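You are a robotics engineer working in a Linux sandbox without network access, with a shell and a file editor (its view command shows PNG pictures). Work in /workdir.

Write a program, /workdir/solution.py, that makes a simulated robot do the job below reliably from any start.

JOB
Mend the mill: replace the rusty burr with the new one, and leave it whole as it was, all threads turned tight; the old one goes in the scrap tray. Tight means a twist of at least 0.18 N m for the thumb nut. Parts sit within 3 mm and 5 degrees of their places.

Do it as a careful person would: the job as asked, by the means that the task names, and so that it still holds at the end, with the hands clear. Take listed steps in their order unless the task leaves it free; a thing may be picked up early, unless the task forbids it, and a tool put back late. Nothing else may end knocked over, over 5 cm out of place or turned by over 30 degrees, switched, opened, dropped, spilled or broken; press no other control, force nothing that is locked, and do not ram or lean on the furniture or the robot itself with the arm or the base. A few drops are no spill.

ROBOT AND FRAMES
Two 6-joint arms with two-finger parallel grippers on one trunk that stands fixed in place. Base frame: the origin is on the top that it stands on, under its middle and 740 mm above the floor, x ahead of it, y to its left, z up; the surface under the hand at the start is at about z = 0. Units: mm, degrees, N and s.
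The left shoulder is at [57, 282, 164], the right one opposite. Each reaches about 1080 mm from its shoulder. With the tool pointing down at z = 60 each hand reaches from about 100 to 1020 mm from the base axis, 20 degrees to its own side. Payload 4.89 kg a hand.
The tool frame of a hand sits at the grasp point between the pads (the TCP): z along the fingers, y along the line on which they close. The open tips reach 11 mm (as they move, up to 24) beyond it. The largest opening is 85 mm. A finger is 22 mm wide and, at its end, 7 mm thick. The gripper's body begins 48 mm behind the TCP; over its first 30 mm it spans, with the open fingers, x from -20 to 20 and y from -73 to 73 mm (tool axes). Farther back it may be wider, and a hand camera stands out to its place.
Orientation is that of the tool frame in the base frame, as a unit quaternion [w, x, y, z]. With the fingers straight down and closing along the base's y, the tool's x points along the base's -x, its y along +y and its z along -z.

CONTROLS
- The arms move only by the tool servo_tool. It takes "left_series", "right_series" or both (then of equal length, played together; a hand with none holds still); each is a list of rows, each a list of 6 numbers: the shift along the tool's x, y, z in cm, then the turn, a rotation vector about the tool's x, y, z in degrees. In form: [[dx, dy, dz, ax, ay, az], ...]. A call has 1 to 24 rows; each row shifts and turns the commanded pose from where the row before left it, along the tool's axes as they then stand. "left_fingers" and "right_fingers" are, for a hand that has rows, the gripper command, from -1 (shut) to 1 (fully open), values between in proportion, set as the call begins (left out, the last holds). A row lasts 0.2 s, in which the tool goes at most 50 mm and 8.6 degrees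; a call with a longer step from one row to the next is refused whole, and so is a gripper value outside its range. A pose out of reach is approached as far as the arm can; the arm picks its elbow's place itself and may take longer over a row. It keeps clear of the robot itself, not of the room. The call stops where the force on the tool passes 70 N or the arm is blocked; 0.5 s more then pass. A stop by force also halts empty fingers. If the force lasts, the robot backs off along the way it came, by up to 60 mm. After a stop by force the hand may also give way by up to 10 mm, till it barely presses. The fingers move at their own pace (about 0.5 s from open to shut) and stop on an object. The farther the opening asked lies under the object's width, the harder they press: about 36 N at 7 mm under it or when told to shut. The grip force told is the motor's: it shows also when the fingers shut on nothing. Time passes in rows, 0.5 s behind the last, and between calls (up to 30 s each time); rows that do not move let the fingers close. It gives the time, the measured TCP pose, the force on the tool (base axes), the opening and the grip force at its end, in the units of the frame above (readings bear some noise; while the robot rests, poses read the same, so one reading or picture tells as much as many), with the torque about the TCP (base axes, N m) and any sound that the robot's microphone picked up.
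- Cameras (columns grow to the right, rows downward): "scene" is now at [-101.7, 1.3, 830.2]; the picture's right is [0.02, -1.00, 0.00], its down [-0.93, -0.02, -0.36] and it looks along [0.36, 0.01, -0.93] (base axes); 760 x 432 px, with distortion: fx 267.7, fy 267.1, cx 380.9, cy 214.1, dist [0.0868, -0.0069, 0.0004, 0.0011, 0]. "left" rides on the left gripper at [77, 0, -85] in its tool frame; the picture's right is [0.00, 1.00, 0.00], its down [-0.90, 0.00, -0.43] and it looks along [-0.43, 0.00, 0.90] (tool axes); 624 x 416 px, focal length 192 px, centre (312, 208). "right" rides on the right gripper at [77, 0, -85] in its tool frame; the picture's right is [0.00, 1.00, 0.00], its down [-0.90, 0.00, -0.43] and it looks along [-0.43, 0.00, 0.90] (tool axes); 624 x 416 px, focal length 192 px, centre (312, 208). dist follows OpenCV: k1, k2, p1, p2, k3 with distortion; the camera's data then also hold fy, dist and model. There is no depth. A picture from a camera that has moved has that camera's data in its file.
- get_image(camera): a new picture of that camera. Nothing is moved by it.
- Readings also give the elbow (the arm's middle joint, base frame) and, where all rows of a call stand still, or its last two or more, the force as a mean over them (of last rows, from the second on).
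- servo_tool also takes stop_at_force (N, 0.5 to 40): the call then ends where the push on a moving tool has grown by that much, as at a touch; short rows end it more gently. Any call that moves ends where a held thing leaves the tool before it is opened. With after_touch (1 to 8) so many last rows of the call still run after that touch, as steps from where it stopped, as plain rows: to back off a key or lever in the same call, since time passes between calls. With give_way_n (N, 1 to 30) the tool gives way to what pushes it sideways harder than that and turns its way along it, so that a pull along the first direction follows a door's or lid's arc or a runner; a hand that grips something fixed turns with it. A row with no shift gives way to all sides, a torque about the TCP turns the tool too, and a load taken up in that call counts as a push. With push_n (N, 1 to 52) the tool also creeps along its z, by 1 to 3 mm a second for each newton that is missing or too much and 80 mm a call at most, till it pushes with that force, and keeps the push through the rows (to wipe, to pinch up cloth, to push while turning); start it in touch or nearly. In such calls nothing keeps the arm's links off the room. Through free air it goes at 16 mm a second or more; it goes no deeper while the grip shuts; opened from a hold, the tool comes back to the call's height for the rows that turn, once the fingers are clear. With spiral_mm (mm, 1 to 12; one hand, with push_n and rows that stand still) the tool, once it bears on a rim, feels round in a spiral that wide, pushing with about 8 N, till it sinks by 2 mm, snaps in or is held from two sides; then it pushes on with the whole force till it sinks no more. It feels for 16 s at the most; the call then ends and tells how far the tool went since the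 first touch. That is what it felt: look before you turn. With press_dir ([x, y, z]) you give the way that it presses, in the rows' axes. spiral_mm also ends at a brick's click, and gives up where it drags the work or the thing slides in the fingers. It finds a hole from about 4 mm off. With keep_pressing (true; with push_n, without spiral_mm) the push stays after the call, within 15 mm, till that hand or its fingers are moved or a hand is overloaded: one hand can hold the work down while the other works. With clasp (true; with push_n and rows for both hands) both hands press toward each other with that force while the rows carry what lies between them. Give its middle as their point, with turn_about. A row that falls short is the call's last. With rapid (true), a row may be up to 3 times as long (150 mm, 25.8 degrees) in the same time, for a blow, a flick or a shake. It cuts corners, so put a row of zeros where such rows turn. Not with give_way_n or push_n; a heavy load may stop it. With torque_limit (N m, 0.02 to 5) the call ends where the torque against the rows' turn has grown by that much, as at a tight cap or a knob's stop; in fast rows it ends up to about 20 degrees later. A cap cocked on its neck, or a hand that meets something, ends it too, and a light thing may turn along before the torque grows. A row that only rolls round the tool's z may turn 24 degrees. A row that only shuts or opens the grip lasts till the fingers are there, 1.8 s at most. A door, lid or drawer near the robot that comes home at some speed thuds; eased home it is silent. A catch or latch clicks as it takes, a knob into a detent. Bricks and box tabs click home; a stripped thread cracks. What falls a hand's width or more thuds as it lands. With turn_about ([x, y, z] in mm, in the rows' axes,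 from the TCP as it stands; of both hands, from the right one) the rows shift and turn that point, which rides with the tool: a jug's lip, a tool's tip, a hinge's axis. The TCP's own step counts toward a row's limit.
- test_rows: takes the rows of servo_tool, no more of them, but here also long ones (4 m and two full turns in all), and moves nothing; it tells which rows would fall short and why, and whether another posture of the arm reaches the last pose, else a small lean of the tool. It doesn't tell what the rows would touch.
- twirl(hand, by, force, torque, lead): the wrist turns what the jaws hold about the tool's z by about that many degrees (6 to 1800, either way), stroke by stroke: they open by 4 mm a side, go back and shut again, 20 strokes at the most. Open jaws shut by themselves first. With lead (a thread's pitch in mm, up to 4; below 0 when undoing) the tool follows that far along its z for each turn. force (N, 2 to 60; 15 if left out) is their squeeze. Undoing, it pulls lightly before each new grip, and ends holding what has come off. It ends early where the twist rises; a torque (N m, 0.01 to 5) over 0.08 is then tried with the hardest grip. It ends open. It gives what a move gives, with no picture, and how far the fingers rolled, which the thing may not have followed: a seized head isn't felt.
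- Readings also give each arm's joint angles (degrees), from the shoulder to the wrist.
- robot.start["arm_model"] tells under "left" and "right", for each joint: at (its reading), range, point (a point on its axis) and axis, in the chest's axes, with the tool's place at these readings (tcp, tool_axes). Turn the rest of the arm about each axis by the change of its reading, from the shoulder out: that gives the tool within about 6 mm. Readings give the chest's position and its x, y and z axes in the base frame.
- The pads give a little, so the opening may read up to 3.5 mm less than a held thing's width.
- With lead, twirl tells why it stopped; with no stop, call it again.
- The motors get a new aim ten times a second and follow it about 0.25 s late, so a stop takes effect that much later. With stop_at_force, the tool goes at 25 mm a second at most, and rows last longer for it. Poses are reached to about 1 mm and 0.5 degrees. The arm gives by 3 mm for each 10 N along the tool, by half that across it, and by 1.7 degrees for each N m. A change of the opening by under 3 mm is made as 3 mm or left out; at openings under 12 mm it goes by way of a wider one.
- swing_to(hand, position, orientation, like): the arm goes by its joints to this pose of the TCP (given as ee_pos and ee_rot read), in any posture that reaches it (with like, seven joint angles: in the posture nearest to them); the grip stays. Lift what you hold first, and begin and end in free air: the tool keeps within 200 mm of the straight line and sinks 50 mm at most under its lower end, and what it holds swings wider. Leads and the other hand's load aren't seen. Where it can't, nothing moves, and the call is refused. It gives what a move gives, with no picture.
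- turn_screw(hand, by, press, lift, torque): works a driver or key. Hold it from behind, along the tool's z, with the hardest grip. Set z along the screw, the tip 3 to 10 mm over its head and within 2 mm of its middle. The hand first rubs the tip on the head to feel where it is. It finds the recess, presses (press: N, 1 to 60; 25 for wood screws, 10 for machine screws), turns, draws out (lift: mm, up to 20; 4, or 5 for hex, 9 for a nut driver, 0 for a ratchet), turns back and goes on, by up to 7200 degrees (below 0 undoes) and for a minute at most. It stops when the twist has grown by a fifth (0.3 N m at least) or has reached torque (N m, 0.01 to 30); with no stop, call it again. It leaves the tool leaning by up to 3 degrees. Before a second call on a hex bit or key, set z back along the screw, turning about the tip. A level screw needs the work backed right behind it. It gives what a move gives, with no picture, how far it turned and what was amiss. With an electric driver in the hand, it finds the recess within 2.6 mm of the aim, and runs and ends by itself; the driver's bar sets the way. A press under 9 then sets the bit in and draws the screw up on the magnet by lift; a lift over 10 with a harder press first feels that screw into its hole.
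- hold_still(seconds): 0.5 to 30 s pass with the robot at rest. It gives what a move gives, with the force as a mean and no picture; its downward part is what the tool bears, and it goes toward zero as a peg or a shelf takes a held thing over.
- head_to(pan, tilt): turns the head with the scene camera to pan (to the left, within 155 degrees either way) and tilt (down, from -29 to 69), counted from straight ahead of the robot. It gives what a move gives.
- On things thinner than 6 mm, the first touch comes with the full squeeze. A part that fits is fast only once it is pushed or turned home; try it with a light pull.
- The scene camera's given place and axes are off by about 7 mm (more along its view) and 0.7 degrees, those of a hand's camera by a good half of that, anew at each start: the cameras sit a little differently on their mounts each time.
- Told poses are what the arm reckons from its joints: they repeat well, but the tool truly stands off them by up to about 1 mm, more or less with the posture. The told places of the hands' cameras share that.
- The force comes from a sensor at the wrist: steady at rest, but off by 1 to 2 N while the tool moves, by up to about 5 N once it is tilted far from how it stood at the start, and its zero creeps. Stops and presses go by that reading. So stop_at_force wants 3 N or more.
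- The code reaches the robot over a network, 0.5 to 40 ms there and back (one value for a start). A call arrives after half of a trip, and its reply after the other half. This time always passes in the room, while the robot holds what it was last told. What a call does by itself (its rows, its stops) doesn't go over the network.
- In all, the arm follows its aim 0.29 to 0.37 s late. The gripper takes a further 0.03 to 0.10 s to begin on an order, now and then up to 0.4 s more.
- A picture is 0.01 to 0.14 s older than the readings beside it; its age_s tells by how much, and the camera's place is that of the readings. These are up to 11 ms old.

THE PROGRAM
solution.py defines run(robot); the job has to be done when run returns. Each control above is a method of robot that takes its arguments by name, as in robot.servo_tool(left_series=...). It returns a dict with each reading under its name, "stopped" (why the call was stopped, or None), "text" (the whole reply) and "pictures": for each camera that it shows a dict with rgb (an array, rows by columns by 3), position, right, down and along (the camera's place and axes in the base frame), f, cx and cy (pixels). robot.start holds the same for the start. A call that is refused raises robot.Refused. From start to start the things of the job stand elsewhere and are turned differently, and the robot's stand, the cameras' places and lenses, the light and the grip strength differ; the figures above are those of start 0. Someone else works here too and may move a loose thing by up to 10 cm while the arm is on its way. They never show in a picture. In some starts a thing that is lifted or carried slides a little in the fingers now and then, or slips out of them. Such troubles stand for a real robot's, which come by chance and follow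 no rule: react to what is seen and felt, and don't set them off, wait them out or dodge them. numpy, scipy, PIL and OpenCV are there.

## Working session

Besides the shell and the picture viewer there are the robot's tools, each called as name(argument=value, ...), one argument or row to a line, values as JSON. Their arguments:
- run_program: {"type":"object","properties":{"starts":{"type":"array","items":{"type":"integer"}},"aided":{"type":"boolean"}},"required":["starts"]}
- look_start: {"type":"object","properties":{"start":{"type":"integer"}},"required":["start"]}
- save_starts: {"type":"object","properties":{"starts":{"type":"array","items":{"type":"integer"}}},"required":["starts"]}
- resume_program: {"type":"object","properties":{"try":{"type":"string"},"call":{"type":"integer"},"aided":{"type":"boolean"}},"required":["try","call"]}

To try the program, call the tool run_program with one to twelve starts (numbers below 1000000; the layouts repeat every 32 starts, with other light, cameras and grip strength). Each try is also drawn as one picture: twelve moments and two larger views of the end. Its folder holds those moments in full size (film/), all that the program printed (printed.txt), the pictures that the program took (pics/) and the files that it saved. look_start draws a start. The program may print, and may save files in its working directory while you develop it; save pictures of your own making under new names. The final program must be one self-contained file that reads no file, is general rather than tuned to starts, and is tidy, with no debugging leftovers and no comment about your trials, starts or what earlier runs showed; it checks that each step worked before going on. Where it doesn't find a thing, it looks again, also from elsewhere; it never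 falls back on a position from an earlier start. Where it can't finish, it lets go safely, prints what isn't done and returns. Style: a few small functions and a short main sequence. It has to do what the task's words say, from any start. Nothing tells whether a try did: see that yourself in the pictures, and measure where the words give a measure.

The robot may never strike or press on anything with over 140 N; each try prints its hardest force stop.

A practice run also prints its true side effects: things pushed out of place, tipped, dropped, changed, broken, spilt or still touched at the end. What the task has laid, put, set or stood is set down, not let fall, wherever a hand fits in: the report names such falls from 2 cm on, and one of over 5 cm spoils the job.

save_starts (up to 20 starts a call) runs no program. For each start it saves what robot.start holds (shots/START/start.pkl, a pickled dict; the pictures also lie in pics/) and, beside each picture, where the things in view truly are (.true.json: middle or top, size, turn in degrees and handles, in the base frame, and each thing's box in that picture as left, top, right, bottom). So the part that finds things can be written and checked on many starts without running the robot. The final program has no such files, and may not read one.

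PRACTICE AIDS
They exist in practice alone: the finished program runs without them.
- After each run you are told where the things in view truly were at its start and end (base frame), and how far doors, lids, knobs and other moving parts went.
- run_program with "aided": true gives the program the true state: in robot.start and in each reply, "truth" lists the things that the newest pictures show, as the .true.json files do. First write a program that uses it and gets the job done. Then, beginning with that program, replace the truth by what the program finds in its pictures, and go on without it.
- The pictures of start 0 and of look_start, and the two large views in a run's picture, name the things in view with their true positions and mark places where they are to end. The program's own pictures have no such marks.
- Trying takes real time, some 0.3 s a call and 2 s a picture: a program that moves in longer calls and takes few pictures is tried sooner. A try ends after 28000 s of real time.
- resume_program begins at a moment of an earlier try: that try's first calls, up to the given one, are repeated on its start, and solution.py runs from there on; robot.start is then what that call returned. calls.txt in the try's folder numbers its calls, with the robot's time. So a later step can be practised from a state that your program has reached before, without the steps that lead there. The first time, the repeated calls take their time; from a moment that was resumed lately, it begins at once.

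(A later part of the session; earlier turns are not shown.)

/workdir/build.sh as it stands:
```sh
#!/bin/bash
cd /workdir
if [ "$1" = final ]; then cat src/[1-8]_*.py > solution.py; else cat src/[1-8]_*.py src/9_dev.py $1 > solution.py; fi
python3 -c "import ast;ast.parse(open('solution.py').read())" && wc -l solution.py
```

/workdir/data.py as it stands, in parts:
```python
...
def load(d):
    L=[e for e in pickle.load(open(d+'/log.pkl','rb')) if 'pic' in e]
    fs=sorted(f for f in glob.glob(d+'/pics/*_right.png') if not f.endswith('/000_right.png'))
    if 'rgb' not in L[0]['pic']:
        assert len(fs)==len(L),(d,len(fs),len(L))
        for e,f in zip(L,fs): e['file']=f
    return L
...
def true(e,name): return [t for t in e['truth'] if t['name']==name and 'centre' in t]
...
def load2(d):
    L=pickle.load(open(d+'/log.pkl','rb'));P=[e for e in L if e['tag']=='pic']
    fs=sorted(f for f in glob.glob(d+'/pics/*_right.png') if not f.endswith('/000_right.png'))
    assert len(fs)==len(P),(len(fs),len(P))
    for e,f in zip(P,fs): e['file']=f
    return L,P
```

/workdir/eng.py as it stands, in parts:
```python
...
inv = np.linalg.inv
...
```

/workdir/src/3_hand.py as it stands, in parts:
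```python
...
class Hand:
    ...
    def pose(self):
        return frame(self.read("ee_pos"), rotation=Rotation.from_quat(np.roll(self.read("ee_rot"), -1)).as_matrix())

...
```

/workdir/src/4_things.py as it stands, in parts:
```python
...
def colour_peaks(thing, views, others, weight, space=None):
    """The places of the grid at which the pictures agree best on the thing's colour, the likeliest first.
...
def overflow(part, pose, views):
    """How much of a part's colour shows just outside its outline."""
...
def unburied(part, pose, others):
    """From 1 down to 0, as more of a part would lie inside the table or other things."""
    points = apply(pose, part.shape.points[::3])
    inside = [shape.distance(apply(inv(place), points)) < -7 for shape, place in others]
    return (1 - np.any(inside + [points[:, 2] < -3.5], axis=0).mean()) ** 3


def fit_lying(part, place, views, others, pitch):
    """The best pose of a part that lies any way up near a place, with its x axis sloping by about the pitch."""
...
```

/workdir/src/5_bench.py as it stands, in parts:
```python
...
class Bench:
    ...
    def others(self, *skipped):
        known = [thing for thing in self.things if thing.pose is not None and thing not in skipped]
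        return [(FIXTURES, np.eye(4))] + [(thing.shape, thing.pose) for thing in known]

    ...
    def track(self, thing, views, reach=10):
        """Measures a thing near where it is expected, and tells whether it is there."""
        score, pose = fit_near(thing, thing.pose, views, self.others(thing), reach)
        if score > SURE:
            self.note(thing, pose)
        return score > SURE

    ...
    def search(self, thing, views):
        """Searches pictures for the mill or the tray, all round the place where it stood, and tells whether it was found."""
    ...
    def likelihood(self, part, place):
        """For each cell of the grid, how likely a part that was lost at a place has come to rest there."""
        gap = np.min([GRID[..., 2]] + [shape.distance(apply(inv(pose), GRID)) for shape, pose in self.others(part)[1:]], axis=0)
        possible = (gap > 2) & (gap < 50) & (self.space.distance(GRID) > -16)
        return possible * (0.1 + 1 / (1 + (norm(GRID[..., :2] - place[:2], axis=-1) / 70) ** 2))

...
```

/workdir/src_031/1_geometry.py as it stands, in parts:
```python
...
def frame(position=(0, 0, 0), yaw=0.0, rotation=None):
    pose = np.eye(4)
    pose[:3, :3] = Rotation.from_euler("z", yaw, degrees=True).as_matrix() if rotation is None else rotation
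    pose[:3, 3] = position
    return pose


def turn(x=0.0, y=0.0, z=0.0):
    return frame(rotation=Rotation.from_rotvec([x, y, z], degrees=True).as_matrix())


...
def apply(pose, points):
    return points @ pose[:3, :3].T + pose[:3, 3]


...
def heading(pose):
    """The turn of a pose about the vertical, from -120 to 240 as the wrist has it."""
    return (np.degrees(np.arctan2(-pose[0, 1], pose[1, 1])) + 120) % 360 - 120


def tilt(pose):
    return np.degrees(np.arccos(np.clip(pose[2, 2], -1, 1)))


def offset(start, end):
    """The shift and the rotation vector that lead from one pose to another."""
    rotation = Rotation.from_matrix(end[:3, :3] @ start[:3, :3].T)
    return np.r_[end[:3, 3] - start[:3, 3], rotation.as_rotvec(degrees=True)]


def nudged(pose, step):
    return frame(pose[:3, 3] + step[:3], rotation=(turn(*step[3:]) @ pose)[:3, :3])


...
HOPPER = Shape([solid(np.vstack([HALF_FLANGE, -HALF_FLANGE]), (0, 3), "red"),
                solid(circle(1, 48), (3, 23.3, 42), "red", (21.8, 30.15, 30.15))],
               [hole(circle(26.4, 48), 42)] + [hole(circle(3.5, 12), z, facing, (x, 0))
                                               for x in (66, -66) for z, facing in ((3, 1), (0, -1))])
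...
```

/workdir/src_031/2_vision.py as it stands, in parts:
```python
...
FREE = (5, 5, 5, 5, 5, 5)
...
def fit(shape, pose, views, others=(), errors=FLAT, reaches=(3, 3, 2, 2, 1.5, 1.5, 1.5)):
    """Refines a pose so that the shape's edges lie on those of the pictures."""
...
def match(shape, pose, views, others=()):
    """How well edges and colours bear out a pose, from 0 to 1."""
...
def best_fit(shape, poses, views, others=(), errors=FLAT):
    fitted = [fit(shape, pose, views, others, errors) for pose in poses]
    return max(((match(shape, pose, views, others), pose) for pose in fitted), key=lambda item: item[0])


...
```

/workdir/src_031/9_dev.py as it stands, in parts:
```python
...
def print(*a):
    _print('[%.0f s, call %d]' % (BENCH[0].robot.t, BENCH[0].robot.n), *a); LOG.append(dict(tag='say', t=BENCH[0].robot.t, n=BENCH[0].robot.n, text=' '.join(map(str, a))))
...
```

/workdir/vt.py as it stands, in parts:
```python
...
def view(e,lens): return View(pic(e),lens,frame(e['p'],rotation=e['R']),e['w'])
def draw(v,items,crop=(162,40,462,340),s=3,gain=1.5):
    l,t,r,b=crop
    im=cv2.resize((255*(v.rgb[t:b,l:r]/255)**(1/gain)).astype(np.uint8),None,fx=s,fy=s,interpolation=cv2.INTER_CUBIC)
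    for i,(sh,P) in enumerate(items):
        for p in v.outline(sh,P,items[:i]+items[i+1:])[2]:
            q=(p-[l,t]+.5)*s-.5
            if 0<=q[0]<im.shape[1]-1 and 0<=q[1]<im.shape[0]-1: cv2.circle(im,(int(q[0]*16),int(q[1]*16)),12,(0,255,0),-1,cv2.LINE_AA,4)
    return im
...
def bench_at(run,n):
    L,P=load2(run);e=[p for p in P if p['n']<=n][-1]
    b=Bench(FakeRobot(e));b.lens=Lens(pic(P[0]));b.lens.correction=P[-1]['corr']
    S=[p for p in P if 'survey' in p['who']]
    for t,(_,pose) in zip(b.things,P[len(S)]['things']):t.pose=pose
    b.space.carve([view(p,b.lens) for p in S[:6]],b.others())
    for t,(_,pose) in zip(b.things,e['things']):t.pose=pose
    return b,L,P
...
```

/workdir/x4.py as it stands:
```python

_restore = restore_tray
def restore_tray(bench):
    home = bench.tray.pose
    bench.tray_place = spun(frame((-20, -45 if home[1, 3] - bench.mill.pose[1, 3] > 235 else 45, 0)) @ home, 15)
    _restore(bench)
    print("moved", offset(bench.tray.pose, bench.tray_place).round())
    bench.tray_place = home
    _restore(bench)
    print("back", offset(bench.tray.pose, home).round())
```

```bash
cd /workdir && ./build.sh x4.py && rm -rf src_035 && cp -r src src_035 && cat > hp.py <<'E'
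from vt import *
import vt
r='runs/029_start10';L,P=load2(r)
pics=[p for p in P if p['n']>=251][:6]
b,_,_=bench_at(r,pics[0]['n']);part=b.hopper
print([(p['n'],p['p'].round()) for p in pics],[t for t in true(pics[3],'red hopper')],[t for t in true(pics[3],'scrap tray')],b.tray.pose[:3,3])
V=[view(p,b.lens) for p in pics[3:6]]
b.track(b.tray,V,36) or b.search(b.tray,V);print(b.tray.pose[:3,3])
w=b.likelihood(part,np.array([242,188,38.]));near=colour_peaks(part,V,b.others(),w,b.space);print(near[:3])
for pitch in (0,25,50):
    t0=time.time();s,p=fit_lying(part,near[0],V,b.others(),pitch);print(pitch,s,apply(p,np.array([0,0,21.])),tilt(p),unburied(part,p,b.others()),time.time()-t0,flush=True)
E
nohup python3 hp.py > hp.txt 2>&1 &
```

```text
1495 solution.py
```

run_program(
  starts=[32,36,65,48,51,45,75,70,62,52,50,54],
  aided=true,
)

```text
start 32: the program ran to its end; ended at 1083 s after 541 calls; force stops 0; side effects: none; picture: runs/035_start32/film.png
truly, at the start (base frame, mm): mill body middle [190.0, 32.0, 58.0], turned -86.0 degrees; new burr middle [260.0, -162.0, 31.0], turned -71.0 degrees; cone shaft middle [190.0, 31.0, 113.0], turned -86.0 degrees; red hopper middle [190.0, 32.0, 121.0], turned -86.0 degrees; mill crank middle [192.0, -7.0, 164.0], turned -86.0 degrees; thumb nut middle [185.0, 97.0, 114.0], turned -86.0 degrees; thumb nut middle [194.0, -34.0, 114.0], turned -86.0 degrees; rusty burr middle [190.0, 32.0, 89.0], turned -86.0 degrees; scrap tray top [214.0, 309.0, 4.0], turned -82.0 degrees; leaflet middle [431.0, 154.0, 133.0], turned -89.0 degrees; maple block middle [260.0, -162.0, 10.0], turned -71.0 degrees; scrap tray middle [214.0, 309.0, 14.0], turned -82.0 degrees
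truly, at the end (base frame, mm): mill body middle [189.0, 31.0, 58.0], turned -86.0 degrees; new burr middle [189.0, 31.0, 89.0], turned -86.0 degrees; cone shaft middle [190.0, 31.0, 113.0], turned -85.0 degrees; red hopper middle [189.0, 31.0, 121.0], turned -85.0 degrees; mill crank middle [193.0, -8.0, 164.0], turned -85.0 degrees; thumb nut middle [185.0, 97.0, 114.0], turned -32.0 degrees; thumb nut middle [194.0, -35.0, 114.0], turned 77.0 degrees; rusty burr middle [203.0, 312.0, 15.0], turned 6.0 degrees; scrap tray top [211.0, 312.0, 4.0], turned -82.0 degrees; scrap tray middle [211.0, 312.0, 14.0], turned -82.0 degrees; leaflet middle [431.0, 154.0, 133.0], turned -89.0 degrees
[169 s, call 78] Trying again: the thumb nut slipped out of the fingers.
[239 s, call 107] Trying again: the thumb nut slipped out of the fingers.
[991 s, call 522] moved [-1. -1.  0.  0.  0. -1.]
[1052 s, call 540] back [ 3. -2.  0.  0.  0.  0.]
[1052 s, call 540] The mill is mended.

start 36: the program ran to its end; ended at 880 s after 426 calls; force stops 0; side effects: none; picture: runs/035_start36/film.png
truly, at the start (base frame, mm): mill body middle [210.0, 41.0, 58.0], turned -76.0 degrees; new burr middle [232.0, -178.0, 31.0], turned -112.0 degrees; cone shaft middle [210.0, 41.0, 113.0], turned -76.0 degrees; red hopper middle [210.0, 41.0, 121.0], turned -76.0 degrees; mill crank middle [219.0, 3.0, 164.0], turned -76.0 degrees; thumb nut middle [194.0, 105.0, 114.0], turned -76.0 degrees; thumb nut middle [226.0, -23.0, 114.0], turned -76.0 degrees; rusty burr middle [210.0, 41.0, 89.0], turned -76.0 degrees; scrap tray top [259.0, 241.0, 4.0], turned 178.0 degrees; leaflet middle [468.0, 158.0, 133.0], turned -83.0 degrees; scrap tray middle [259.0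, 241.0, 14.0], turned 178.0 degrees; maple block middle [232.0, -178.0, 10.0], turned -112.0 degrees
truly, at the end (base frame, mm): mill body middle [209.0, 40.0, 58.0], turned -76.0 degrees; new burr middle [209.0, 40.0, 89.0], turned -166.0 degrees; cone shaft middle [209.0, 40.0, 113.0], turned -75.0 degrees; red hopper middle [209.0, 40.0, 121.0], turned -76.0 degrees; mill crank middle [219.0, 3.0, 164.0], turned -75.0 degrees; thumb nut middle [193.0, 104.0, 114.0], turned -51.0 degrees; thumb nut middle [225.0, -24.0, 114.0], turned 39.0 degrees; rusty burr middle [259.0, 249.0, 15.0], turned -91.0 degrees; scrap tray top [259.0, 240.0, 4.0], turned 178.0 degrees; scrap tray middle [259.0, 240.0, 14.0], turned 178.0 degrees; leaflet middle [468.0, 158.0, 133.0], turned -83.0 degrees
[790 s, call 408] moved [ 1. -3.  0.  0. -0. -0.]
[848 s, call 425] back [-0.  1.  0.  0. -0. -0.]
[848 s, call 425] The mill is mended.

start 65: the program ran to its end; ended at 890 s after 442 calls; force stops 0; side effects: none; picture: runs/035_start65/film.png
truly, at the start (base frame, mm): mill body middle [120.0, 52.0, 58.0], turned -91.0 degrees; new burr middle [262.0, -221.0, 31.0], turned -94.0 degrees; cone shaft middle [120.0, 52.0, 113.0], turned -91.0 degrees; red hopper middle [120.0, 52.0, 121.0], turned -91.0 degrees; mill crank middle [119.0, 13.0, 164.0], turned -91.0 degrees; thumb nut middle [121.0, 118.0, 114.0], turned -91.0 degrees; thumb nut middle [119.0, -14.0, 114.0], turned -91.0 degrees; scrap tray top [247.0, 276.0, 4.0], turned -105.0 degrees; leaflet middle [507.0, 80.0, 133.0], turned -85.0 degrees; scrap tray middle [247.0, 276.0, 14.0], turned -105.0 degrees
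truly, at the end (base frame, mm): mill body middle [120.0, 51.0, 58.0], turned -91.0 degrees; cone shaft middle [120.0, 51.0, 113.0], turned -91.0 degrees; red hopper middle [120.0, 51.0, 121.0], turned -91.0 degrees; mill crank middle [119.0, 12.0, 163.0], turned -91.0 degrees; thumb nut middle [121.0, 117.0, 114.0], turned -52.0 degrees; thumb nut middle [118.0, -15.0, 114.0], turned -50.0 degrees; rusty burr middle [237.0, 277.0, 15.0], turned -14.0 degrees; scrap tray top [246.0, 273.0, 4.0], turned -105.0 degrees; scrap tray middle [246.0, 273.0, 14.0], turned -105.0 degrees; leaflet middle [507.0, 80.0, 133.0], turned -85.0 degrees
[819 s, call 424] moved [-1. -3.  0. -0. -0.  0.]
[873 s, call 441] back [ 1.  2.  0. -0.  0.  0.]
[873 s, call 441] The mill is mended.

start 48: the program ran to its end; ended at 846 s after 424 calls; force stops 0; side effects: none; picture: runs/035_start48/film.png
truly, at the start (base frame, mm): mill body middle [169.0, 148.0, 58.0], turned -109.0 degrees; new burr middle [227.0, -122.0, 31.0], turned -74.0 degrees; cone shaft middle [169.0, 148.0, 113.0], turned -109.0 degrees; red hopper middle [169.0, 148.0, 121.0], turned -109.0 degrees; mill crank middle [157.0, 111.0, 164.0], turned -109.0 degrees; thumb nut middle [190.0, 211.0, 114.0], turned -109.0 degrees; thumb nut middle [148.0, 86.0, 114.0], turned -109.0 degrees; rusty burr middle [169.0, 148.0, 89.0], turned -109.0 degrees; scrap tray top [229.0, 366.0, 4.0], turned -76.0 degrees; leaflet middle [499.0, 138.0, 133.0], turned -83.0 degrees; scrap tray middle [229.0, 366.0, 14.0], turned -76.0 degrees
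truly, at the end (base frame, mm): mill body middle [169.0, 148.0, 58.0], turned -109.0 degrees; new burr middle [169.0, 147.0, 89.0], turned -109.0 degrees; cone shaft middle [169.0, 147.0, 113.0], turned -110.0 degrees; red hopper middle [169.0, 147.0, 121.0], turned -109.0 degrees; mill crank middle [156.0, 110.0, 164.0], turned -110.0 degrees; thumb nut middle [190.0, 210.0, 114.0], turned -50.0 degrees; thumb nut middle [148.0, 85.0, 114.0], turned -126.0 degrees; rusty burr middle [224.0, 363.0, 15.0], turned 16.0 degrees; scrap tray top [229.0, 365.0, 4.0], turned -76.0 degrees; scrap tray middle [229.0, 365.0, 14.0], turned -76.0 degrees; leaflet middle [499.0, 138.0, 133.0], turned -83.0 degrees
[786 s, call 407] moved [ 1.  0.  0. -0. -0.  0.]
[831 s, call 423] back [ 0.  1.  0. -0. -0. -0.]
[831 s, call 423] The mill is mended.

start 51: the program ran to its end; ended at 940 s after 455 calls; force stops 0; side effects: none; picture: runs/035_start51/film.png
truly, at the start (base frame, mm): mill body middle [181.0, 202.0, 58.0], turned -106.0 degrees; new burr middle [190.0, -38.0, 31.0], turned -84.0 degrees; cone shaft middle [181.0, 202.0, 113.0], turned -106.0 degrees; red hopper middle [181.0, 202.0, 121.0], turned -106.0 degrees; mill crank middle [171.0, 165.0, 164.0], turned -106.0 degrees; thumb nut middle [199.0, 266.0, 114.0], turned -106.0 degrees; thumb nut middle [164.0, 139.0, 114.0], turned -106.0 degrees; rusty burr middle [181.0, 202.0, 89.0], turned -106.0 degrees; scrap tray top [239.0, 403.0, 4.0], turned -78.0 degrees; teal lunch box middle [600.0, 190.0, 609.0], turned -90.0 degrees; leaflet middle [424.0, 177.0, 133.0], turned -93.0 degrees; scrap tray middle [239.0, 403.0, 14.0], turned -78.0 degrees
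truly, at the end (base frame, mm): mill body middle [182.0, 202.0, 58.0], turned -105.0 degrees; new burr middle [181.0, 202.0, 89.0], turned -105.0 degrees; cone shaft middle [182.0, 202.0, 113.0], turned -105.0 degrees; red hopper middle [182.0, 202.0, 121.0], turned -105.0 degrees; mill crank middle [171.0, 165.0, 164.0], turned -105.0 degrees; thumb nut middle [199.0, 266.0, 114.0], turned -20.0 degrees; thumb nut middle [164.0, 138.0, 114.0], turned -21.0 degrees; rusty burr middle [233.0, 402.0, 15.0], turned 12.0 degrees; scrap tray top [240.0, 404.0, 4.0], turned -78.0 degrees; scrap tray middle [240.0, 404.0, 14.0], turned -78.0 degrees; leaflet middle [424.0, 177.0, 133.0], turned -93.0 degrees; teal lunch box middle [600.0, 190.0, 609.0], turned -90.0 degrees; short divider middle [540.0, 5.0, 607.0], turned 0.0 degrees
[313 s, call 147] Trying again: the hopper slipped out of the fingers.
[865 s, call 438] moved [ 1.  0.  0.  0. -0.  1.]
[922 s, call 454] back [-0.  0.  0.  0. -0.  0.]
[922 s, call 454] The mill is mended.

start 45: the program ran to its end; ended at 860 s after 439 calls; force stops 0; side effects: none; picture: runs/035_start45/film.png
truly, at the start (base frame, mm): mill body middle [170.0, 39.0, 58.0], turned -73.0 degrees; new burr middle [208.0, -198.0, 31.0], turned -74.0 degrees; cone shaft middle [171.0, 39.0, 113.0], turned -73.0 degrees; red hopper middle [170.0, 39.0, 121.0], turned -73.0 degrees; mill crank middle [182.0, 2.0, 164.0], turned -73.0 degrees; thumb nut middle [151.0, 102.0, 114.0], turned -73.0 degrees; thumb nut middle [190.0, -24.0, 114.0], turned -73.0 degrees; rusty burr middle [170.0, 39.0, 89.0], turned -73.0 degrees; scrap tray top [189.0, 244.0, 4.0], turned -71.0 degrees; leaflet middle [445.0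, 142.0, 133.0], turned -72.0 degrees; scrap tray middle [189.0, 244.0, 14.0], turned -71.0 degrees
truly, at the end (base frame, mm): mill body middle [170.0, 38.0, 58.0], turned -73.0 degrees; new burr middle [170.0, 38.0, 89.0], turned 107.0 degrees; cone shaft middle [170.0, 38.0, 113.0], turned -72.0 degrees; red hopper middle [169.0, 38.0, 121.0], turned -73.0 degrees; mill crank middle [181.0, 1.0, 163.0], turned -72.0 degrees; thumb nut middle [150.0, 101.0, 114.0], turned 42.0 degrees; thumb nut middle [189.0, -25.0, 114.0], turned 43.0 degrees; rusty burr middle [178.0, 238.0, 15.0], turned 19.0 degrees; scrap tray top [191.0, 244.0, 4.0], turned -71.0 degrees; scrap tray middle [191.0, 244.0, 14.0], turned -71.0 degrees; leaflet middle [445.0, 142.0, 133.0], turned -72.0 degrees
[784 s, call 422] moved [ 2.  0.  0.  0.  0. -1.]
[841 s, call 438] back [-0.  1. -0.  0.  0.  0.]
[841 s, call 438] The mill is mended.

start 75: the program ran to its end; ended at 1327 s after 664 calls; force stops 0; side effects: none; picture: runs/035_start75/film.png
truly, at the start (base frame, mm): mill body middle [170.0, 30.0, 58.0], turned -108.0 degrees; new burr middle [141.0, -170.0, 31.0], turned -110.0 degrees; cone shaft middle [170.0, 30.0, 113.0], turned -108.0 degrees; red hopper middle [170.0, 30.0, 121.0], turned -108.0 degrees; mill crank middle [158.0, -7.0, 164.0], turned -108.0 degrees; thumb nut middle [191.0, 93.0, 114.0], turned -108.0 degrees; thumb nut middle [149.0, -33.0, 114.0], turned -108.0 degrees; scrap tray top [169.0, 251.0, 4.0], turned -89.0 degrees; foil burrito middle [505.0, 320.0, 602.0], turned 0.0 degrees; foil burrito middle [505.0, 245.0, 602.0], turned 0.0 degrees; bamboo tray middle [550.0, 360.0, 585.0], turned 0.0 degrees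; red salsa pot middle [474.0, 490.0, 604.0], turned 90.0 degrees; press lever middle [375.0, -541.0, 19.0], turned -90.0 degrees; hinge pin middle [232.0, -437.0, 21.0], turned -90.0 degrees; pin rest middle [235.0, -465.0, 11.0], turned -90.0 degrees; leaflet middle [440.0, 85.0, 133.0], turned -79.0 degrees
truly, at the end (base frame, mm): mill body middle [169.0, 31.0, 58.0], turned -108.0 degrees; new burr middle [170.0, 31.0, 89.0], turned 162.0 degrees; cone shaft middle [169.0, 31.0, 113.0], turned -107.0 degrees; red hopper middle [170.0, 31.0, 121.0], turned -109.0 degrees; mill crank middle [158.0, -6.0, 163.0], turned -107.0 degrees; thumb nut middle [190.0, 93.0, 114.0], turned -51.0 degrees; thumb nut middle [149.0, -32.0, 114.0], turned -21.0 degrees; rusty burr middle [161.0, 249.0, 15.0], turned 0.0 degrees; scrap tray top [166.0, 251.0, 4.0], turned -88.0 degrees; foil burrito middle [505.0, 245.0, 602.0], turned 0.0 degrees; foil burrito middle [505.0, 320.0, 602.0], turned 0.0 degrees; scrap tray middle [166.0, 251.0, 14.0], turned -88.0 degrees; bamboo tray middle [550.0, 360.0, 585.0], turned 0.0 degrees; teal lunch box middle [550.0, 40.0, 609.0], turned -90.0 degrees; leaflet middle [440.0, 85.0, 133.0], turned -79.0 degrees
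[269 s, call 127] Trying again: the thumb nut slipped out of the fingers.
[890 s, call 484] Trying again: the crank slipped out of the fingers.
[959 s, call 508] Trying again: the fingers met something on their way to the crank.
[1034 s, call 536] Trying again: the crank slipped out of the fingers.
[1236 s, call 645] moved [1. 0. 0. 0. 0. 0.]
[1298 s, call 663] back [ 1.  1.  0.  0.  0. -0.]
[1298 s, call 663] The mill is mended.

start 70: the program ran to its end; ended at 929 s after 441 calls; force stops 0; side effects: none; picture: runs/035_start70/film.png
truly, at the start (base frame, mm): mill body middle [202.0, 131.0, 58.0], turned -90.0 degrees; new burr middle [193.0, -76.0, 31.0], turned -92.0 degrees; cone shaft middle [202.0, 131.0, 113.0], turned -90.0 degrees; red hopper middle [202.0, 131.0, 121.0], turned -90.0 degrees; mill crank middle [202.0, 92.0, 164.0], turned -90.0 degrees; thumb nut middle [202.0, 197.0, 114.0], turned -90.0 degrees; thumb nut middle [202.0, 65.0, 114.0], turned -90.0 degrees; rusty burr middle [202.0, 131.0, 89.0], turned -90.0 degrees; scrap tray top [257.0, 336.0, 4.0], turned 85.0 degrees; leaflet middle [444.0, 200.0, 133.0], turned -90.0 degrees; scrap tray middle [257.0, 336.0, 14.0], turned 85.0 degrees; maple block middle [193.0, -76.0, 10.0], turned -92.0 degrees
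truly, at the end (base frame, mm): mill body middle [202.0, 131.0, 58.0], turned -90.0 degrees; new burr middle [202.0, 131.0, 89.0], turned 2.0 degrees; cone shaft middle [202.0, 130.0, 113.0], turned -90.0 degrees; red hopper middle [202.0, 130.0, 121.0], turned -90.0 degrees; mill crank middle [202.0, 91.0, 163.0], turned -90.0 degrees; thumb nut middle [202.0, 197.0, 114.0], turned 15.0 degrees; thumb nut middle [202.0, 65.0, 114.0], turned 7.0 degrees; rusty burr middle [253.0, 337.0, 15.0], turned -6.0 degrees; scrap tray top [257.0, 337.0, 4.0], turned 85.0 degrees; scrap tray middle [257.0, 337.0, 14.0], turned 85.0 degrees; leaflet middle [444.0, 200.0, 133.0], turned -90.0 degrees
[843 s, call 424] moved [ 1. -1.  0.  0. -0. -0.]
[898 s, call 440] back [1. 0. 0. 0. 0. 0.]
[898 s, call 440] The mill is mended.

start 62: the program ran to its end; ended at 877 s after 430 calls; force stops 0; side effects: none; picture: runs/035_start62/film.png
truly, at the start (base frame, mm): mill body middle [179.0, 52.0, 58.0], turned -106.0 degrees; new burr middle [241.0, -172.0, 31.0], turned -71.0 degrees; cone shaft middle [179.0, 52.0, 113.0], turned -106.0 degrees; red hopper middle [179.0, 52.0, 121.0], turned -106.0 degrees; mill crank middle [168.0, 15.0, 164.0], turned -106.0 degrees; thumb nut middle [197.0, 116.0, 114.0], turned -106.0 degrees; thumb nut middle [160.0, -11.0, 114.0], turned -106.0 degrees; rusty burr middle [179.0, 52.0, 89.0], turned -106.0 degrees; scrap tray top [235.0, 299.0, 4.0], turned -76.0 degrees; leaflet middle [477.0, 58.0, 133.0], turned -70.0 degrees
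truly, at the end (base frame, mm): mill body middle [178.0, 53.0, 58.0], turned -106.0 degrees; new burr middle [178.0, 52.0, 89.0], turned -106.0 degrees; cone shaft middle [178.0, 53.0, 113.0], turned -106.0 degrees; red hopper middle [178.0, 53.0, 121.0], turned -106.0 degrees; mill crank middle [167.0, 16.0, 164.0], turned -106.0 degrees; thumb nut middle [196.0, 116.0, 114.0], turned -164.0 degrees; thumb nut middle [160.0, -11.0, 114.0], turned -160.0 degrees; rusty burr middle [219.0, 294.0, 15.0], turned 15.0 degrees; scrap tray top [235.0, 299.0, 4.0], turned -75.0 degrees; scrap tray middle [235.0, 299.0, 14.0], turned -75.0 degrees; leaflet middle [477.0, 58.0, 133.0], turned -70.0 degrees
[790 s, call 412] moved [ 1.  1. -0.  0.  0. -0.]
[845 s, call 429] back [ 1.  0.  0.  0. -0. -0.]
[845 s, call 429] The mill is mended.

start 52: the program ran to its end; ended at 1016 s after 480 calls; force stops 0; side effects: none; picture: runs/035_start52/film.png
truly, at the start (base frame, mm): mill body middle [138.0, 86.0, 58.0], turned -82.0 degrees; new burr middle [199.0, -154.0, 31.0], turned -110.0 degrees; cone shaft middle [138.0, 85.0, 113.0], turned -82.0 degrees; red hopper middle [138.0, 86.0, 121.0], turned -82.0 degrees; mill crank middle [144.0, 47.0, 164.0], turned -82.0 degrees; thumb nut middle [129.0, 151.0, 114.0], turned -82.0 degrees; thumb nut middle [148.0, 20.0, 114.0], turned -82.0 degrees; rusty burr middle [138.0, 86.0, 89.0], turned -82.0 degrees; scrap tray top [207.0, 303.0, 4.0], turned -108.0 degrees; leaflet middle [420.0, 42.0, 133.0], turned -89.0 degrees; scrap tray middle [207.0, 303.0, 14.0], turned -108.0 degrees
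truly, at the end (base frame, mm): mill body middle [138.0, 86.0, 58.0], turned -82.0 degrees; new burr middle [138.0, 85.0, 89.0], turned 8.0 degrees; cone shaft middle [138.0, 85.0, 113.0], turned -81.0 degrees; red hopper middle [138.0, 86.0, 121.0], turned -82.0 degrees; mill crank middle [144.0, 47.0, 164.0], turned -81.0 degrees; thumb nut middle [128.0, 151.0, 114.0], turned -54.0 degrees; thumb nut middle [147.0, 20.0, 114.0], turned -68.0 degrees; rusty burr middle [197.0, 306.0, 15.0], turned -19.0 degrees; scrap tray top [207.0, 302.0, 4.0], turned -108.0 degrees; scrap tray middle [207.0, 302.0, 14.0], turned -108.0 degrees; leaflet middle [420.0, 42.0, 133.0], turned -89.0 degrees
[370 s, call 183] Trying again: the new burr slipped out of the fingers.
[924 s, call 463] moved [ 2. -1.  0.  0. -0. -1.]
[984 s, call 479] back [ 1.  2.  0.  0. -0.  0.]
[984 s, call 479] The mill is mended.

start 50: the program ran to its end; ended at 861 s after 432 calls; force stops 0; side effects: none; picture: runs/035_start50/film.png
truly, at the start (base frame, mm): mill body middle [208.0, 7.0, 58.0], turned -65.0 degrees; new burr middle [282.0, -211.0, 31.0], turned -73.0 degrees; cone shaft middle [208.0, 6.0, 113.0], turned -65.0 degrees; red hopper middle [208.0, 7.0, 121.0], turned -65.0 degrees; mill crank middle [225.0, -29.0, 164.0], turned -65.0 degrees; thumb nut middle [180.0, 66.0, 114.0], turned -65.0 degrees; thumb nut middle [237.0, -53.0, 114.0], turned -65.0 degrees; rusty burr middle [208.0, 7.0, 89.0], turned -65.0 degrees; scrap tray top [288.0, 236.0, 4.0], turned -110.0 degrees; leaflet middle [498.0, 114.0, 133.0], turned -86.0 degrees; scrap tray middle [288.0, 236.0, 14.0], turned -110.0 degrees; maple block middle [282.0, -211.0, 10.0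], turned -73.0 degrees
truly, at the end (base frame, mm): mill body middle [208.0, 6.0, 58.0], turned -65.0 degrees; new burr middle [207.0, 6.0, 89.0], turned -65.0 degrees; cone shaft middle [208.0, 6.0, 113.0], turned -64.0 degrees; red hopper middle [207.0, 6.0, 121.0], turned -65.0 degrees; mill crank middle [225.0, -29.0, 163.0], turned -64.0 degrees; thumb nut middle [179.0, 66.0, 114.0], turned 22.0 degrees; thumb nut middle [236.0, -54.0, 114.0], turned -22.0 degrees; rusty burr middle [278.0, 240.0, 15.0], turned -19.0 degrees; scrap tray top [289.0, 236.0, 4.0], turned -109.0 degrees; scrap tray middle [289.0, 236.0, 14.0], turned -109.0 degrees; leaflet middle [498.0, 114.0, 133.0], turned -86.0 degrees
[801 s, call 415] moved [ 1. -0. -0.  0. -0.  0.]
[846 s, call 431] back [-0. -1. -0.  0. -0. -0.]
[846 s, call 431] The mill is mended.

start 54: the program ran to its end; ended at 943 s after 468 calls; force stops 0; side effects: none; picture: runs/035_start54/film.png
truly, at the start (base frame, mm): mill body middle [175.0, 51.0, 58.0], turned -76.0 degrees; new burr middle [202.0, -154.0, 31.0], turned -115.0 degrees; cone shaft middle [175.0, 50.0, 113.0], turned -76.0 degrees; red hopper middle [175.0, 51.0, 121.0], turned -76.0 degrees; mill crank middle [184.0, 13.0, 164.0], turned -76.0 degrees; thumb nut middle [159.0, 115.0, 114.0], turned -76.0 degrees; thumb nut middle [190.0, -13.0, 114.0], turned -76.0 degrees; rusty burr middle [175.0, 51.0, 89.0], turned -76.0 degrees; scrap tray top [245.0, 276.0, 4.0], turned -102.0 degrees; leaflet middle [474.0, 17.0, 133.0], turned -83.0 degrees; scrap tray middle [245.0, 276.0, 14.0], turned -102.0 degrees
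truly, at the end (base frame, mm): mill body middle [174.0, 50.0, 58.0], turned -76.0 degrees; new burr middle [174.0, 50.0, 89.0], turned -165.0 degrees; cone shaft middle [174.0, 50.0, 113.0], turned -76.0 degrees; red hopper middle [173.0, 50.0, 121.0], turned -76.0 degrees; mill crank middle [183.0, 12.0, 164.0], turned -76.0 degrees; thumb nut middle [158.0, 114.0, 114.0], turned -63.0 degrees; thumb nut middle [189.0, -14.0, 114.0], turned 26.0 degrees; rusty burr middle [240.0, 276.0, 15.0], turned -13.0 degrees; scrap tray top [245.0, 273.0, 4.0], turned -102.0 degrees; scrap tray middle [245.0, 273.0, 14.0], turned -102.0 degrees; leaflet middle [474.0, 17.0, 133.0], turned -83.0 degrees
[678 s, call 358] Trying again: the crank slipped out of the fingers.
[854 s, call 449] moved [ 1.  1.  0.  0.  0. -0.]
[916 s, call 467] back [-0.  2.  0.  0. -0.  0.]
[916 s, call 467] The mill is mended.
```

```bash
cd /workdir; cat hp.txt | cut -c1-400; python3 sy.py 035_start75:480:600 035_start52:175:235 035_start51:140:200| sed 's/array(//; s/, dtype=int32)//' | cut -c1-120; python3 - <<'E'
import pickle,glob,numpy as np
for r in sorted(glob.glob('runs/035_start*')):
    L=pickle.load(open(r+'/log.pkl','rb'));M=[e for e in L if e['tag']=='move']
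    I=[e for e in M if 'insert' in e['who'] and 'hover' not in e['who']]
    print(r[5:],'push',[(e['n'],round(e['w']),'sp' if 'spiral_mm' in e['opt'] else '') for e in I if 'push_n' in e['opt']],'burr',[(round(e['p'][2],1),np.round(e['F']).tolist()) for e in I if round(e['w'])==46 and 'stop_at_force' in e['opt']],[ (e['n'],x[:60]) for e in M for x in e['ex'] if 'lean' in x or 'reach' in x or 'blocked' in x][:4])
E
```

```text
[(251, array([274., 243., 220.])), (253, array([274., 243., 220.])), (256, array([274., 243., 220.])), (259, array([272., 184., 108.])), (262, array([272., 184., 108.])), (266, array([272., 184., 108.]))] [{'name': 'red hopper', 'centre': [242.0, 188.0, 38.0], 'size': [156.0, 60.0, 42.0], 'yaw': -35.0, 'tilt': 17, 'foot_top_z': [-5.0, 81.0]}] [{'name': 'scrap tray', 'centre': [228.0, 286.0, 14.0],
[226.28195531 284.66433095  -0.00049416]
[array([264., 176.,  20.])]
0 0.22974214591970268 [238.54206973 188.99585786  20.99996326] 8.537736462515945e-06 1.0 207.74591040611267
25 0.2531435392698346 [237.46221325 187.11165016  36.51894941] 119.17579058391425 1.0 123.05715131759644
50 0.19849148080896112 [238.16434779 185.80711573  52.05758225] 123.79561650685838 1.0 69.94886112213135
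== 035_start75
484 Trying again: the crank slipped out of the fingers.
500 fit_lying<sigh crank 0.53 [ 165. -103.   13.] t92 true ([ 178, -144,   12], 90)
     2 refused
508 Trying again: the fingers met something on their way to the crank.
526 fit_lying<sigh crank 0.58 [ 167. -102.   12.] t77 true ([ 179, -142,   14], 75)
     1 refused
536 Trying again: the crank slipped out of the fingers.
558 fit_lying<sigh crank 0.61 [ 219. -101.   12.] t90 true ([ 212, -142,   12], 90)
== 035_start52
183 Trying again: the new burr slipped out of the fingers.
200 fit_lying<sigh new burr 0.60 [ 199. -148.   19.] t0 true ([ 199, -149,   31], 0)
== 035_start51
147 Trying again: the hopper slipped out of the fingers.
164 fit_lying<sigh hopper 0.61 [235.  68.  13.] t19 true ([230,  72,  34], 19)
035_start32 push [(272, 46, ''), (273, 46, 'sp'), (314, 25, '')] burr [(np.float64(118.1), [-0.0, 2.0, -0.0])] []
035_start36 push [] burr [(np.float64(110.5), [0.0, 3.0, -0.0])] []
035_start45 push [(237, 25, '')] burr [(np.float64(110.6), [0.0, 0.0, -0.0])] []
035_start48 push [(193, 46, ''), (194, 46, 'sp'), (369, 23, ''), (370, 23, 'sp')] burr [(np.float64(118.6), [1.0, -0.0, -2.0])] [(424, 'right hand out of reach, approached as far as the arm can: r')]
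035_start50 push [(194, 46, ''), (195, 46, 'sp')] burr [(np.float64(117.3), [0.0, 0.0, -1.0])] []
035_start51 push [] burr [(np.float64(111.0), [-1.0, -1.0, 2.0])] [(455, 'right hand out of reach, approached as far as the arm can: r')]
035_start52 push [(222, 46, ''), (223, 46, 'sp')] burr [(np.float64(117.6), [-1.0, 0.0, -3.0])] []
035_start54 push [(193, 46, ''), (194, 46, 'sp'), (235, 25, ''), (297, 25, '')] burr [(np.float64(118.7), [-0.0, -0.0, -2.0])] []
035_start62 push [(194, 46, ''), (195, 46, 'sp')] burr [(np.float64(117.9), [-0.0, 1.0, 0.0])] []
035_start65 push [(194, 46, ''), (195, 46, 'sp')] burr [(np.float64(119.6), [0.0, -0.0, -0.0])] []
035_start70 push [] burr [(np.float64(111.0), [1.0, 1.0, -2.0])] []
035_start75 push [(285, 46, ''), (286, 46, 'sp')] burr [(np.float64(118.4), [1.0, -1.0, 0.0])] []
```

```bash
cd /workdir && cat > bb.py <<'E'
from vt import *
for r in sys.argv[1:]:
    L=pickle.load(open(r+'/log.pkl','rb'))
    M=[e for e in L if e['tag']=='move' and 'insert' in e['who'] and 'hover' not in e['who'] and round(e['w'])==46]
    first=[e for e in M if 'stop_at_force' in e['opt']][0];last=M[-1]
    F=[e for e in L if e['tag']=='fit' and e['n']<first['n']]
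    h=[e for e in F if 'measure_hold' in e['who']][-1];m=[e for e in F if e['name']=='mill'][-1];tk=[e for e in F if 'track<take' in e['who'] or 'fit_near<track<take' in e['who']][-1]
    pc=[e for e in L if e['tag']=='pic' and e['n']==h['n']][0];T=frame(pc['p'],rotation=pc['R'])
    pt=[e for e in L if e['tag']=='pic' and e['n']==tk['n']][0];T0=frame(pt['p'],rotation=pt['R'])
    R=m['pose'][:3,:3]
    chk=[e for e in L if e['tag']=='fit' and e['n']>last['n'] and e['name']=='mill'][0]
    ms=[e for e in F if e['name']=='mill' and e['n']<h['n']-12][-1]
    print(r[5:],'sp' if len([e for e in M if 'spiral_mm' in e['opt']]) else '  ','seated-first',((last['p']-first['p'])@R).round(1),'hold-take',(offset(T@inv(T0)@tk['pose'],h['pose']).reshape(2,3)@R).round(1).ravel(),'%.2f'%h['score'],'mill-prev',((m['pose']-ms['pose'])[:3,3]@R).round(1)[:2],'%.2f'%m['score'],'yaw',first['yaw'].round(1),last['yaw'].round(1),'lean %.1f %.1f'%(first['lean'],last['lean']))
E
python3 bb.py runs/035_start* runs/031_start3[3-9]
```

```text
035_start32 sp seated-first [ 0.8  0.4 -7.9] hold-take [-0.   0.   0.2  0.   0.4 -0.4] 0.57 mill-prev [0.1 0.4] 0.46 yaw 94.6 94.6 lean 19.8 19.7
035_start36    seated-first [0. 0. 0.] hold-take [-0.  -0.2 -0.2  0.9  0.4 -0.1] 0.45 mill-prev [ 0.4 -0.2] 0.46 yaw 104.1 104.1 lean 19.6 19.6
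035_start45    seated-first [0. 0. 0.] hold-take [ 0.  -0.2 -0.4  0.7  0.5  1.1] 0.61 mill-prev [ 0.2 -0.2] 0.50 yaw 106.9 106.9 lean 19.5 19.5
035_start48 sp seated-first [ 1.9  0.6 -7.9] hold-take [-0.   0.3 -0.1 -0.8  0.7  1.1] 0.54 mill-prev [0.3 0.2] 0.54 yaw 70.2 71.1 lean 19.3 17.6
035_start50 sp seated-first [ 1.1 -0.5 -7.4] hold-take [-0.   0.   0.   0.2  0.3 -0.3] 0.79 mill-prev [-0.  -0.3] 0.55 yaw 115.8 114.9 lean 20.2 17.5
035_start51    seated-first [0. 0. 0.] hold-take [0.  0.  0.5 0.1 0.7 1.6] 0.53 mill-prev [ 0.4 -0.1] 0.52 yaw 75.2 75.2 lean 19.4 19.4
035_start52 sp seated-first [ 1.2 -0.2 -6.6] hold-take [ 0.   0.2  1.6 -0.9  0.5  0.3] 0.37 mill-prev [0.  0.2] 0.50 yaw 99.5 98.0 lean 19.7 17.8
035_start54 sp seated-first [-0.9 -0.8 -7.2] hold-take [ 0.   0.3 -0.8 -1.2  0.8  0.4] 0.50 mill-prev [ 0.1 -0.2] 0.47 yaw 104.3 104.9 lean 19.0 21.0
035_start62 sp seated-first [ 1.8 -0.  -7.5] hold-take [ 0.   0.2  0.  -0.5  0.8  0.2] 0.48 mill-prev [-0.   0.3] 0.51 yaw 73.4 74.4 lean 19.6 18.4
035_start65 sp seated-first [ 0.9  0.8 -7.1] hold-take [-0.   0.2 -0.5 -1.4 -0.8  2.9] 0.52 mill-prev [ 0.3 -0.1] 0.48 yaw 87.4 88.5 lean 21.1 22.0
035_start70    seated-first [0. 0. 0.] hold-take [-0.   0.  -0.4  0.4  0.4 -1.6] 0.43 mill-prev [ 0.6 -0. ] 0.44 yaw 91.7 91.7 lean 19.2 19.2
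035_start75 sp seated-first [-1.1  2.6 -8.1] hold-take [ 0.   0.  -0.2  0.3 -0.1 -0.9] 0.30 mill-prev [ 0.1 -0.1] 0.47 yaw 72.8 72.3 lean 20.0 20.2
031_start33 sp seated-first [ 0.6  0.3 -7.5] hold-take [ 0.1 -0.1 -0.1  0.3  0.5 -0.4] 0.62 mill-prev [-0.1 -0.3] 0.60 yaw 89.7 89.7 lean 1.2 0.8
031_start34    seated-first [0. 0. 0.] hold-take [ 0.1 -0.1 -0.1  0.5  0.6 -1.7] 0.70 mill-prev [-0.1 -0.4] 0.60 yaw 99.6 99.6 lean 1.2 1.2
031_start35    seated-first [0. 0. 0.] hold-take [ 0.   0.2  0.8 -0.8  0.4  0.4] 0.46 mill-prev [1.  0.1] 0.59 yaw 40.3 40.3 lean 0.6 0.6
031_start36    seated-first [0. 0. 0.] hold-take [ 0.  -0.1  0.1  0.6  0.7 -0.9] 0.58 mill-prev [-0.8  1.4] 0.55 yaw 104.8 104.8 lean 0.7 0.7
031_start37    seated-first [0. 0. 0.] hold-take [ 0.   0.1  0.3 -0.3  0.8 -1.5] 0.61 mill-prev [-0.2 -0.5] 0.59 yaw 66.6 66.6 lean 1.1 1.1
031_start38    seated-first [0. 0. 0.] hold-take [ 0.  -0.   0.3  0.2  1.6  1.9] 0.59 mill-prev [ 0.2 -0.1] 0.56 yaw 91.0 91.0 lean 1.2 1.2
031_start39 sp seated-first [ 0.8 -0.7 -7.2] hold-take [ 0.  -0.   0.2  0.1  0.8 -1.2] 0.55 mill-prev [-0.   0.3] 0.55 yaw 77.3 76.7 lean 1.4 1.1
```

```bash
cd /workdir && cat > hp2.py <<'E'
from vt import *
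from PIL import Image
r='runs/029_start10';L,P=load2(r)
pics=[p for p in P if p['n']>=251][:6]
b,_,_=bench_at(r,pics[0]['n']);part=b.hopper
V=[view(p,b.lens) for p in pics[3:6]];b.tray.pose=frame((226.3,284.7,0),heading(b.tray.pose));b.track(b.tray,V,36)
O=b.others();res=[]
for ax in range(0,360,30):
    p=frame((242,188,38))@turn(17*np.cos(np.radians(ax)),17*np.sin(np.radians(ax)),0)@turn(z=-35)@frame((0,0,-21))
    s,q=best_fit(HOPPER,[p],V,O,FREE);res.append((s,ax,q))
s,ax,q=max(res,key=lambda x:x[0]);print([round(x[0],2) for x in res],ax,q.round(2),overflow(part,q,V),unburied(part,q,O),apply(q,part.waist))
V0=[view(p,b.lens) for p in pics[:3]]
Image.fromarray(np.vstack([np.hstack([draw(v,[(HOPPER,q)],(112,0,512,330),1) for v in W]) for W in (V0,V)])).save('pics/n1.png')
E
python3 hp2.py
```

```text
[np.float64(0.69), np.float64(0.4), np.float64(0.28), np.float64(0.23), np.float64(0.2), np.float64(0.2), np.float64(0.19), np.float64(0.2), np.float64(0.2), np.float64(0.22), np.float64(0.26), np.float64(0.31)] 0 [[  0.8    0.6    0.05 239.21]
 [ -0.56   0.78  -0.29 193.72]
 [ -0.21   0.21   0.96  17.78]
 [  0.     0.     0.     1.  ]] 0.018366694 1.0 [240.72976902 184.41504377  48.36165579]
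```

View /workdir/pics/n1.png

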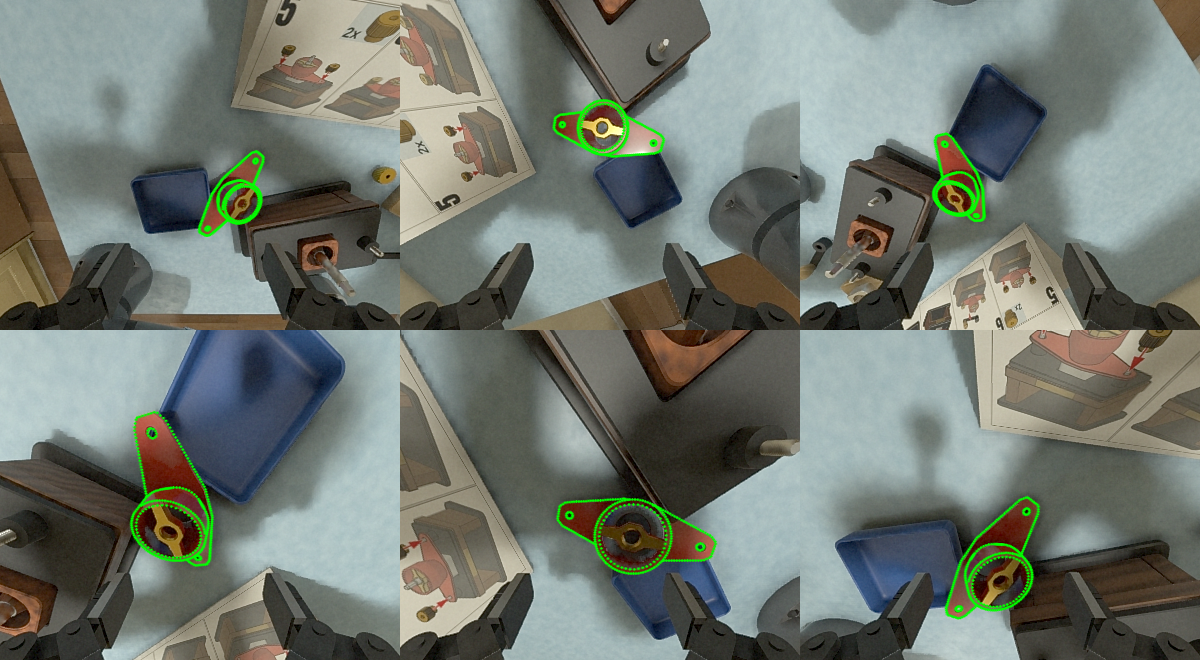

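```bash
cd /workdir && cat > hp3.py <<'E'
from vt import *
r='runs/029_start10';L,P=load2(r)
pics=[p for p in P if p['n']>=251][:6]
b,_,_=bench_at(r,pics[0]['n']);part=b.hopper
V=[view(p,b.lens) for p in pics[3:6]];b.tray.pose=frame((226.3,284.7,0),heading(b.tray.pose));b.track(b.tray,V,36)
O=b.others()
q=best_fit(HOPPER,[frame((242,188,38))@turn(17,0,0)@turn(z=-35)@frame((0,0,-21))],V,O,FREE)[1]
rng=np.random.default_rng(0)
S=[nudged(q@frame(part.waist),rng.normal(size=6)*[4,4,7,10,10,4])@frame(-part.waist) for _ in range(24)]
for R in ((3,3,2,2,1.5,1.5,1.5),(8,8,6,4,3,2,1.5),(14,14,10,10,6,4,3,2,1.5),(20,20,14,14,10,10,6,4,3,2,1.5),(8,)*6+(6,4,3,2,1.5)):
    t0=time.time();print(R,sum(match(HOPPER,fit(HOPPER,s,V,O,FREE,R),V,O)>0.55 for s in S),'%.1f'%(time.time()-t0),flush=True)
E
python3 hp3.py
```

```text
(3, 3, 2, 2, 1.5, 1.5, 1.5) 0 4.7
(8, 8, 6, 4, 3, 2, 1.5) 1 5.7
(14, 14, 10, 10, 6, 4, 3, 2, 1.5) 3 8.5
(20, 20, 14, 14, 10, 10, 6, 4, 3, 2, 1.5) 17 9.3
(8, 8, 8, 8, 8, 8, 6, 4, 3, 2, 1.5) 2 8.0
```

```bash
cd /workdir && sed -i 's/^for R in .*/for R in ((20,20,14,14,10,10,6,4,3,2,1.5),np.geomspace(20,1.5,12),np.geomspace(28,1.5,14),np.geomspace(40,1.5,14),np.geomspace(28,1.5,20)):/; s/print(R,/print(round(R[0]),len(R),/' hp3.py && python3 hp3.py
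```

```text
20 11 17 11.3
20 12 13 11.0
28 14 19 13.8
40 14 23 14.0
28 20 23 18.1
```

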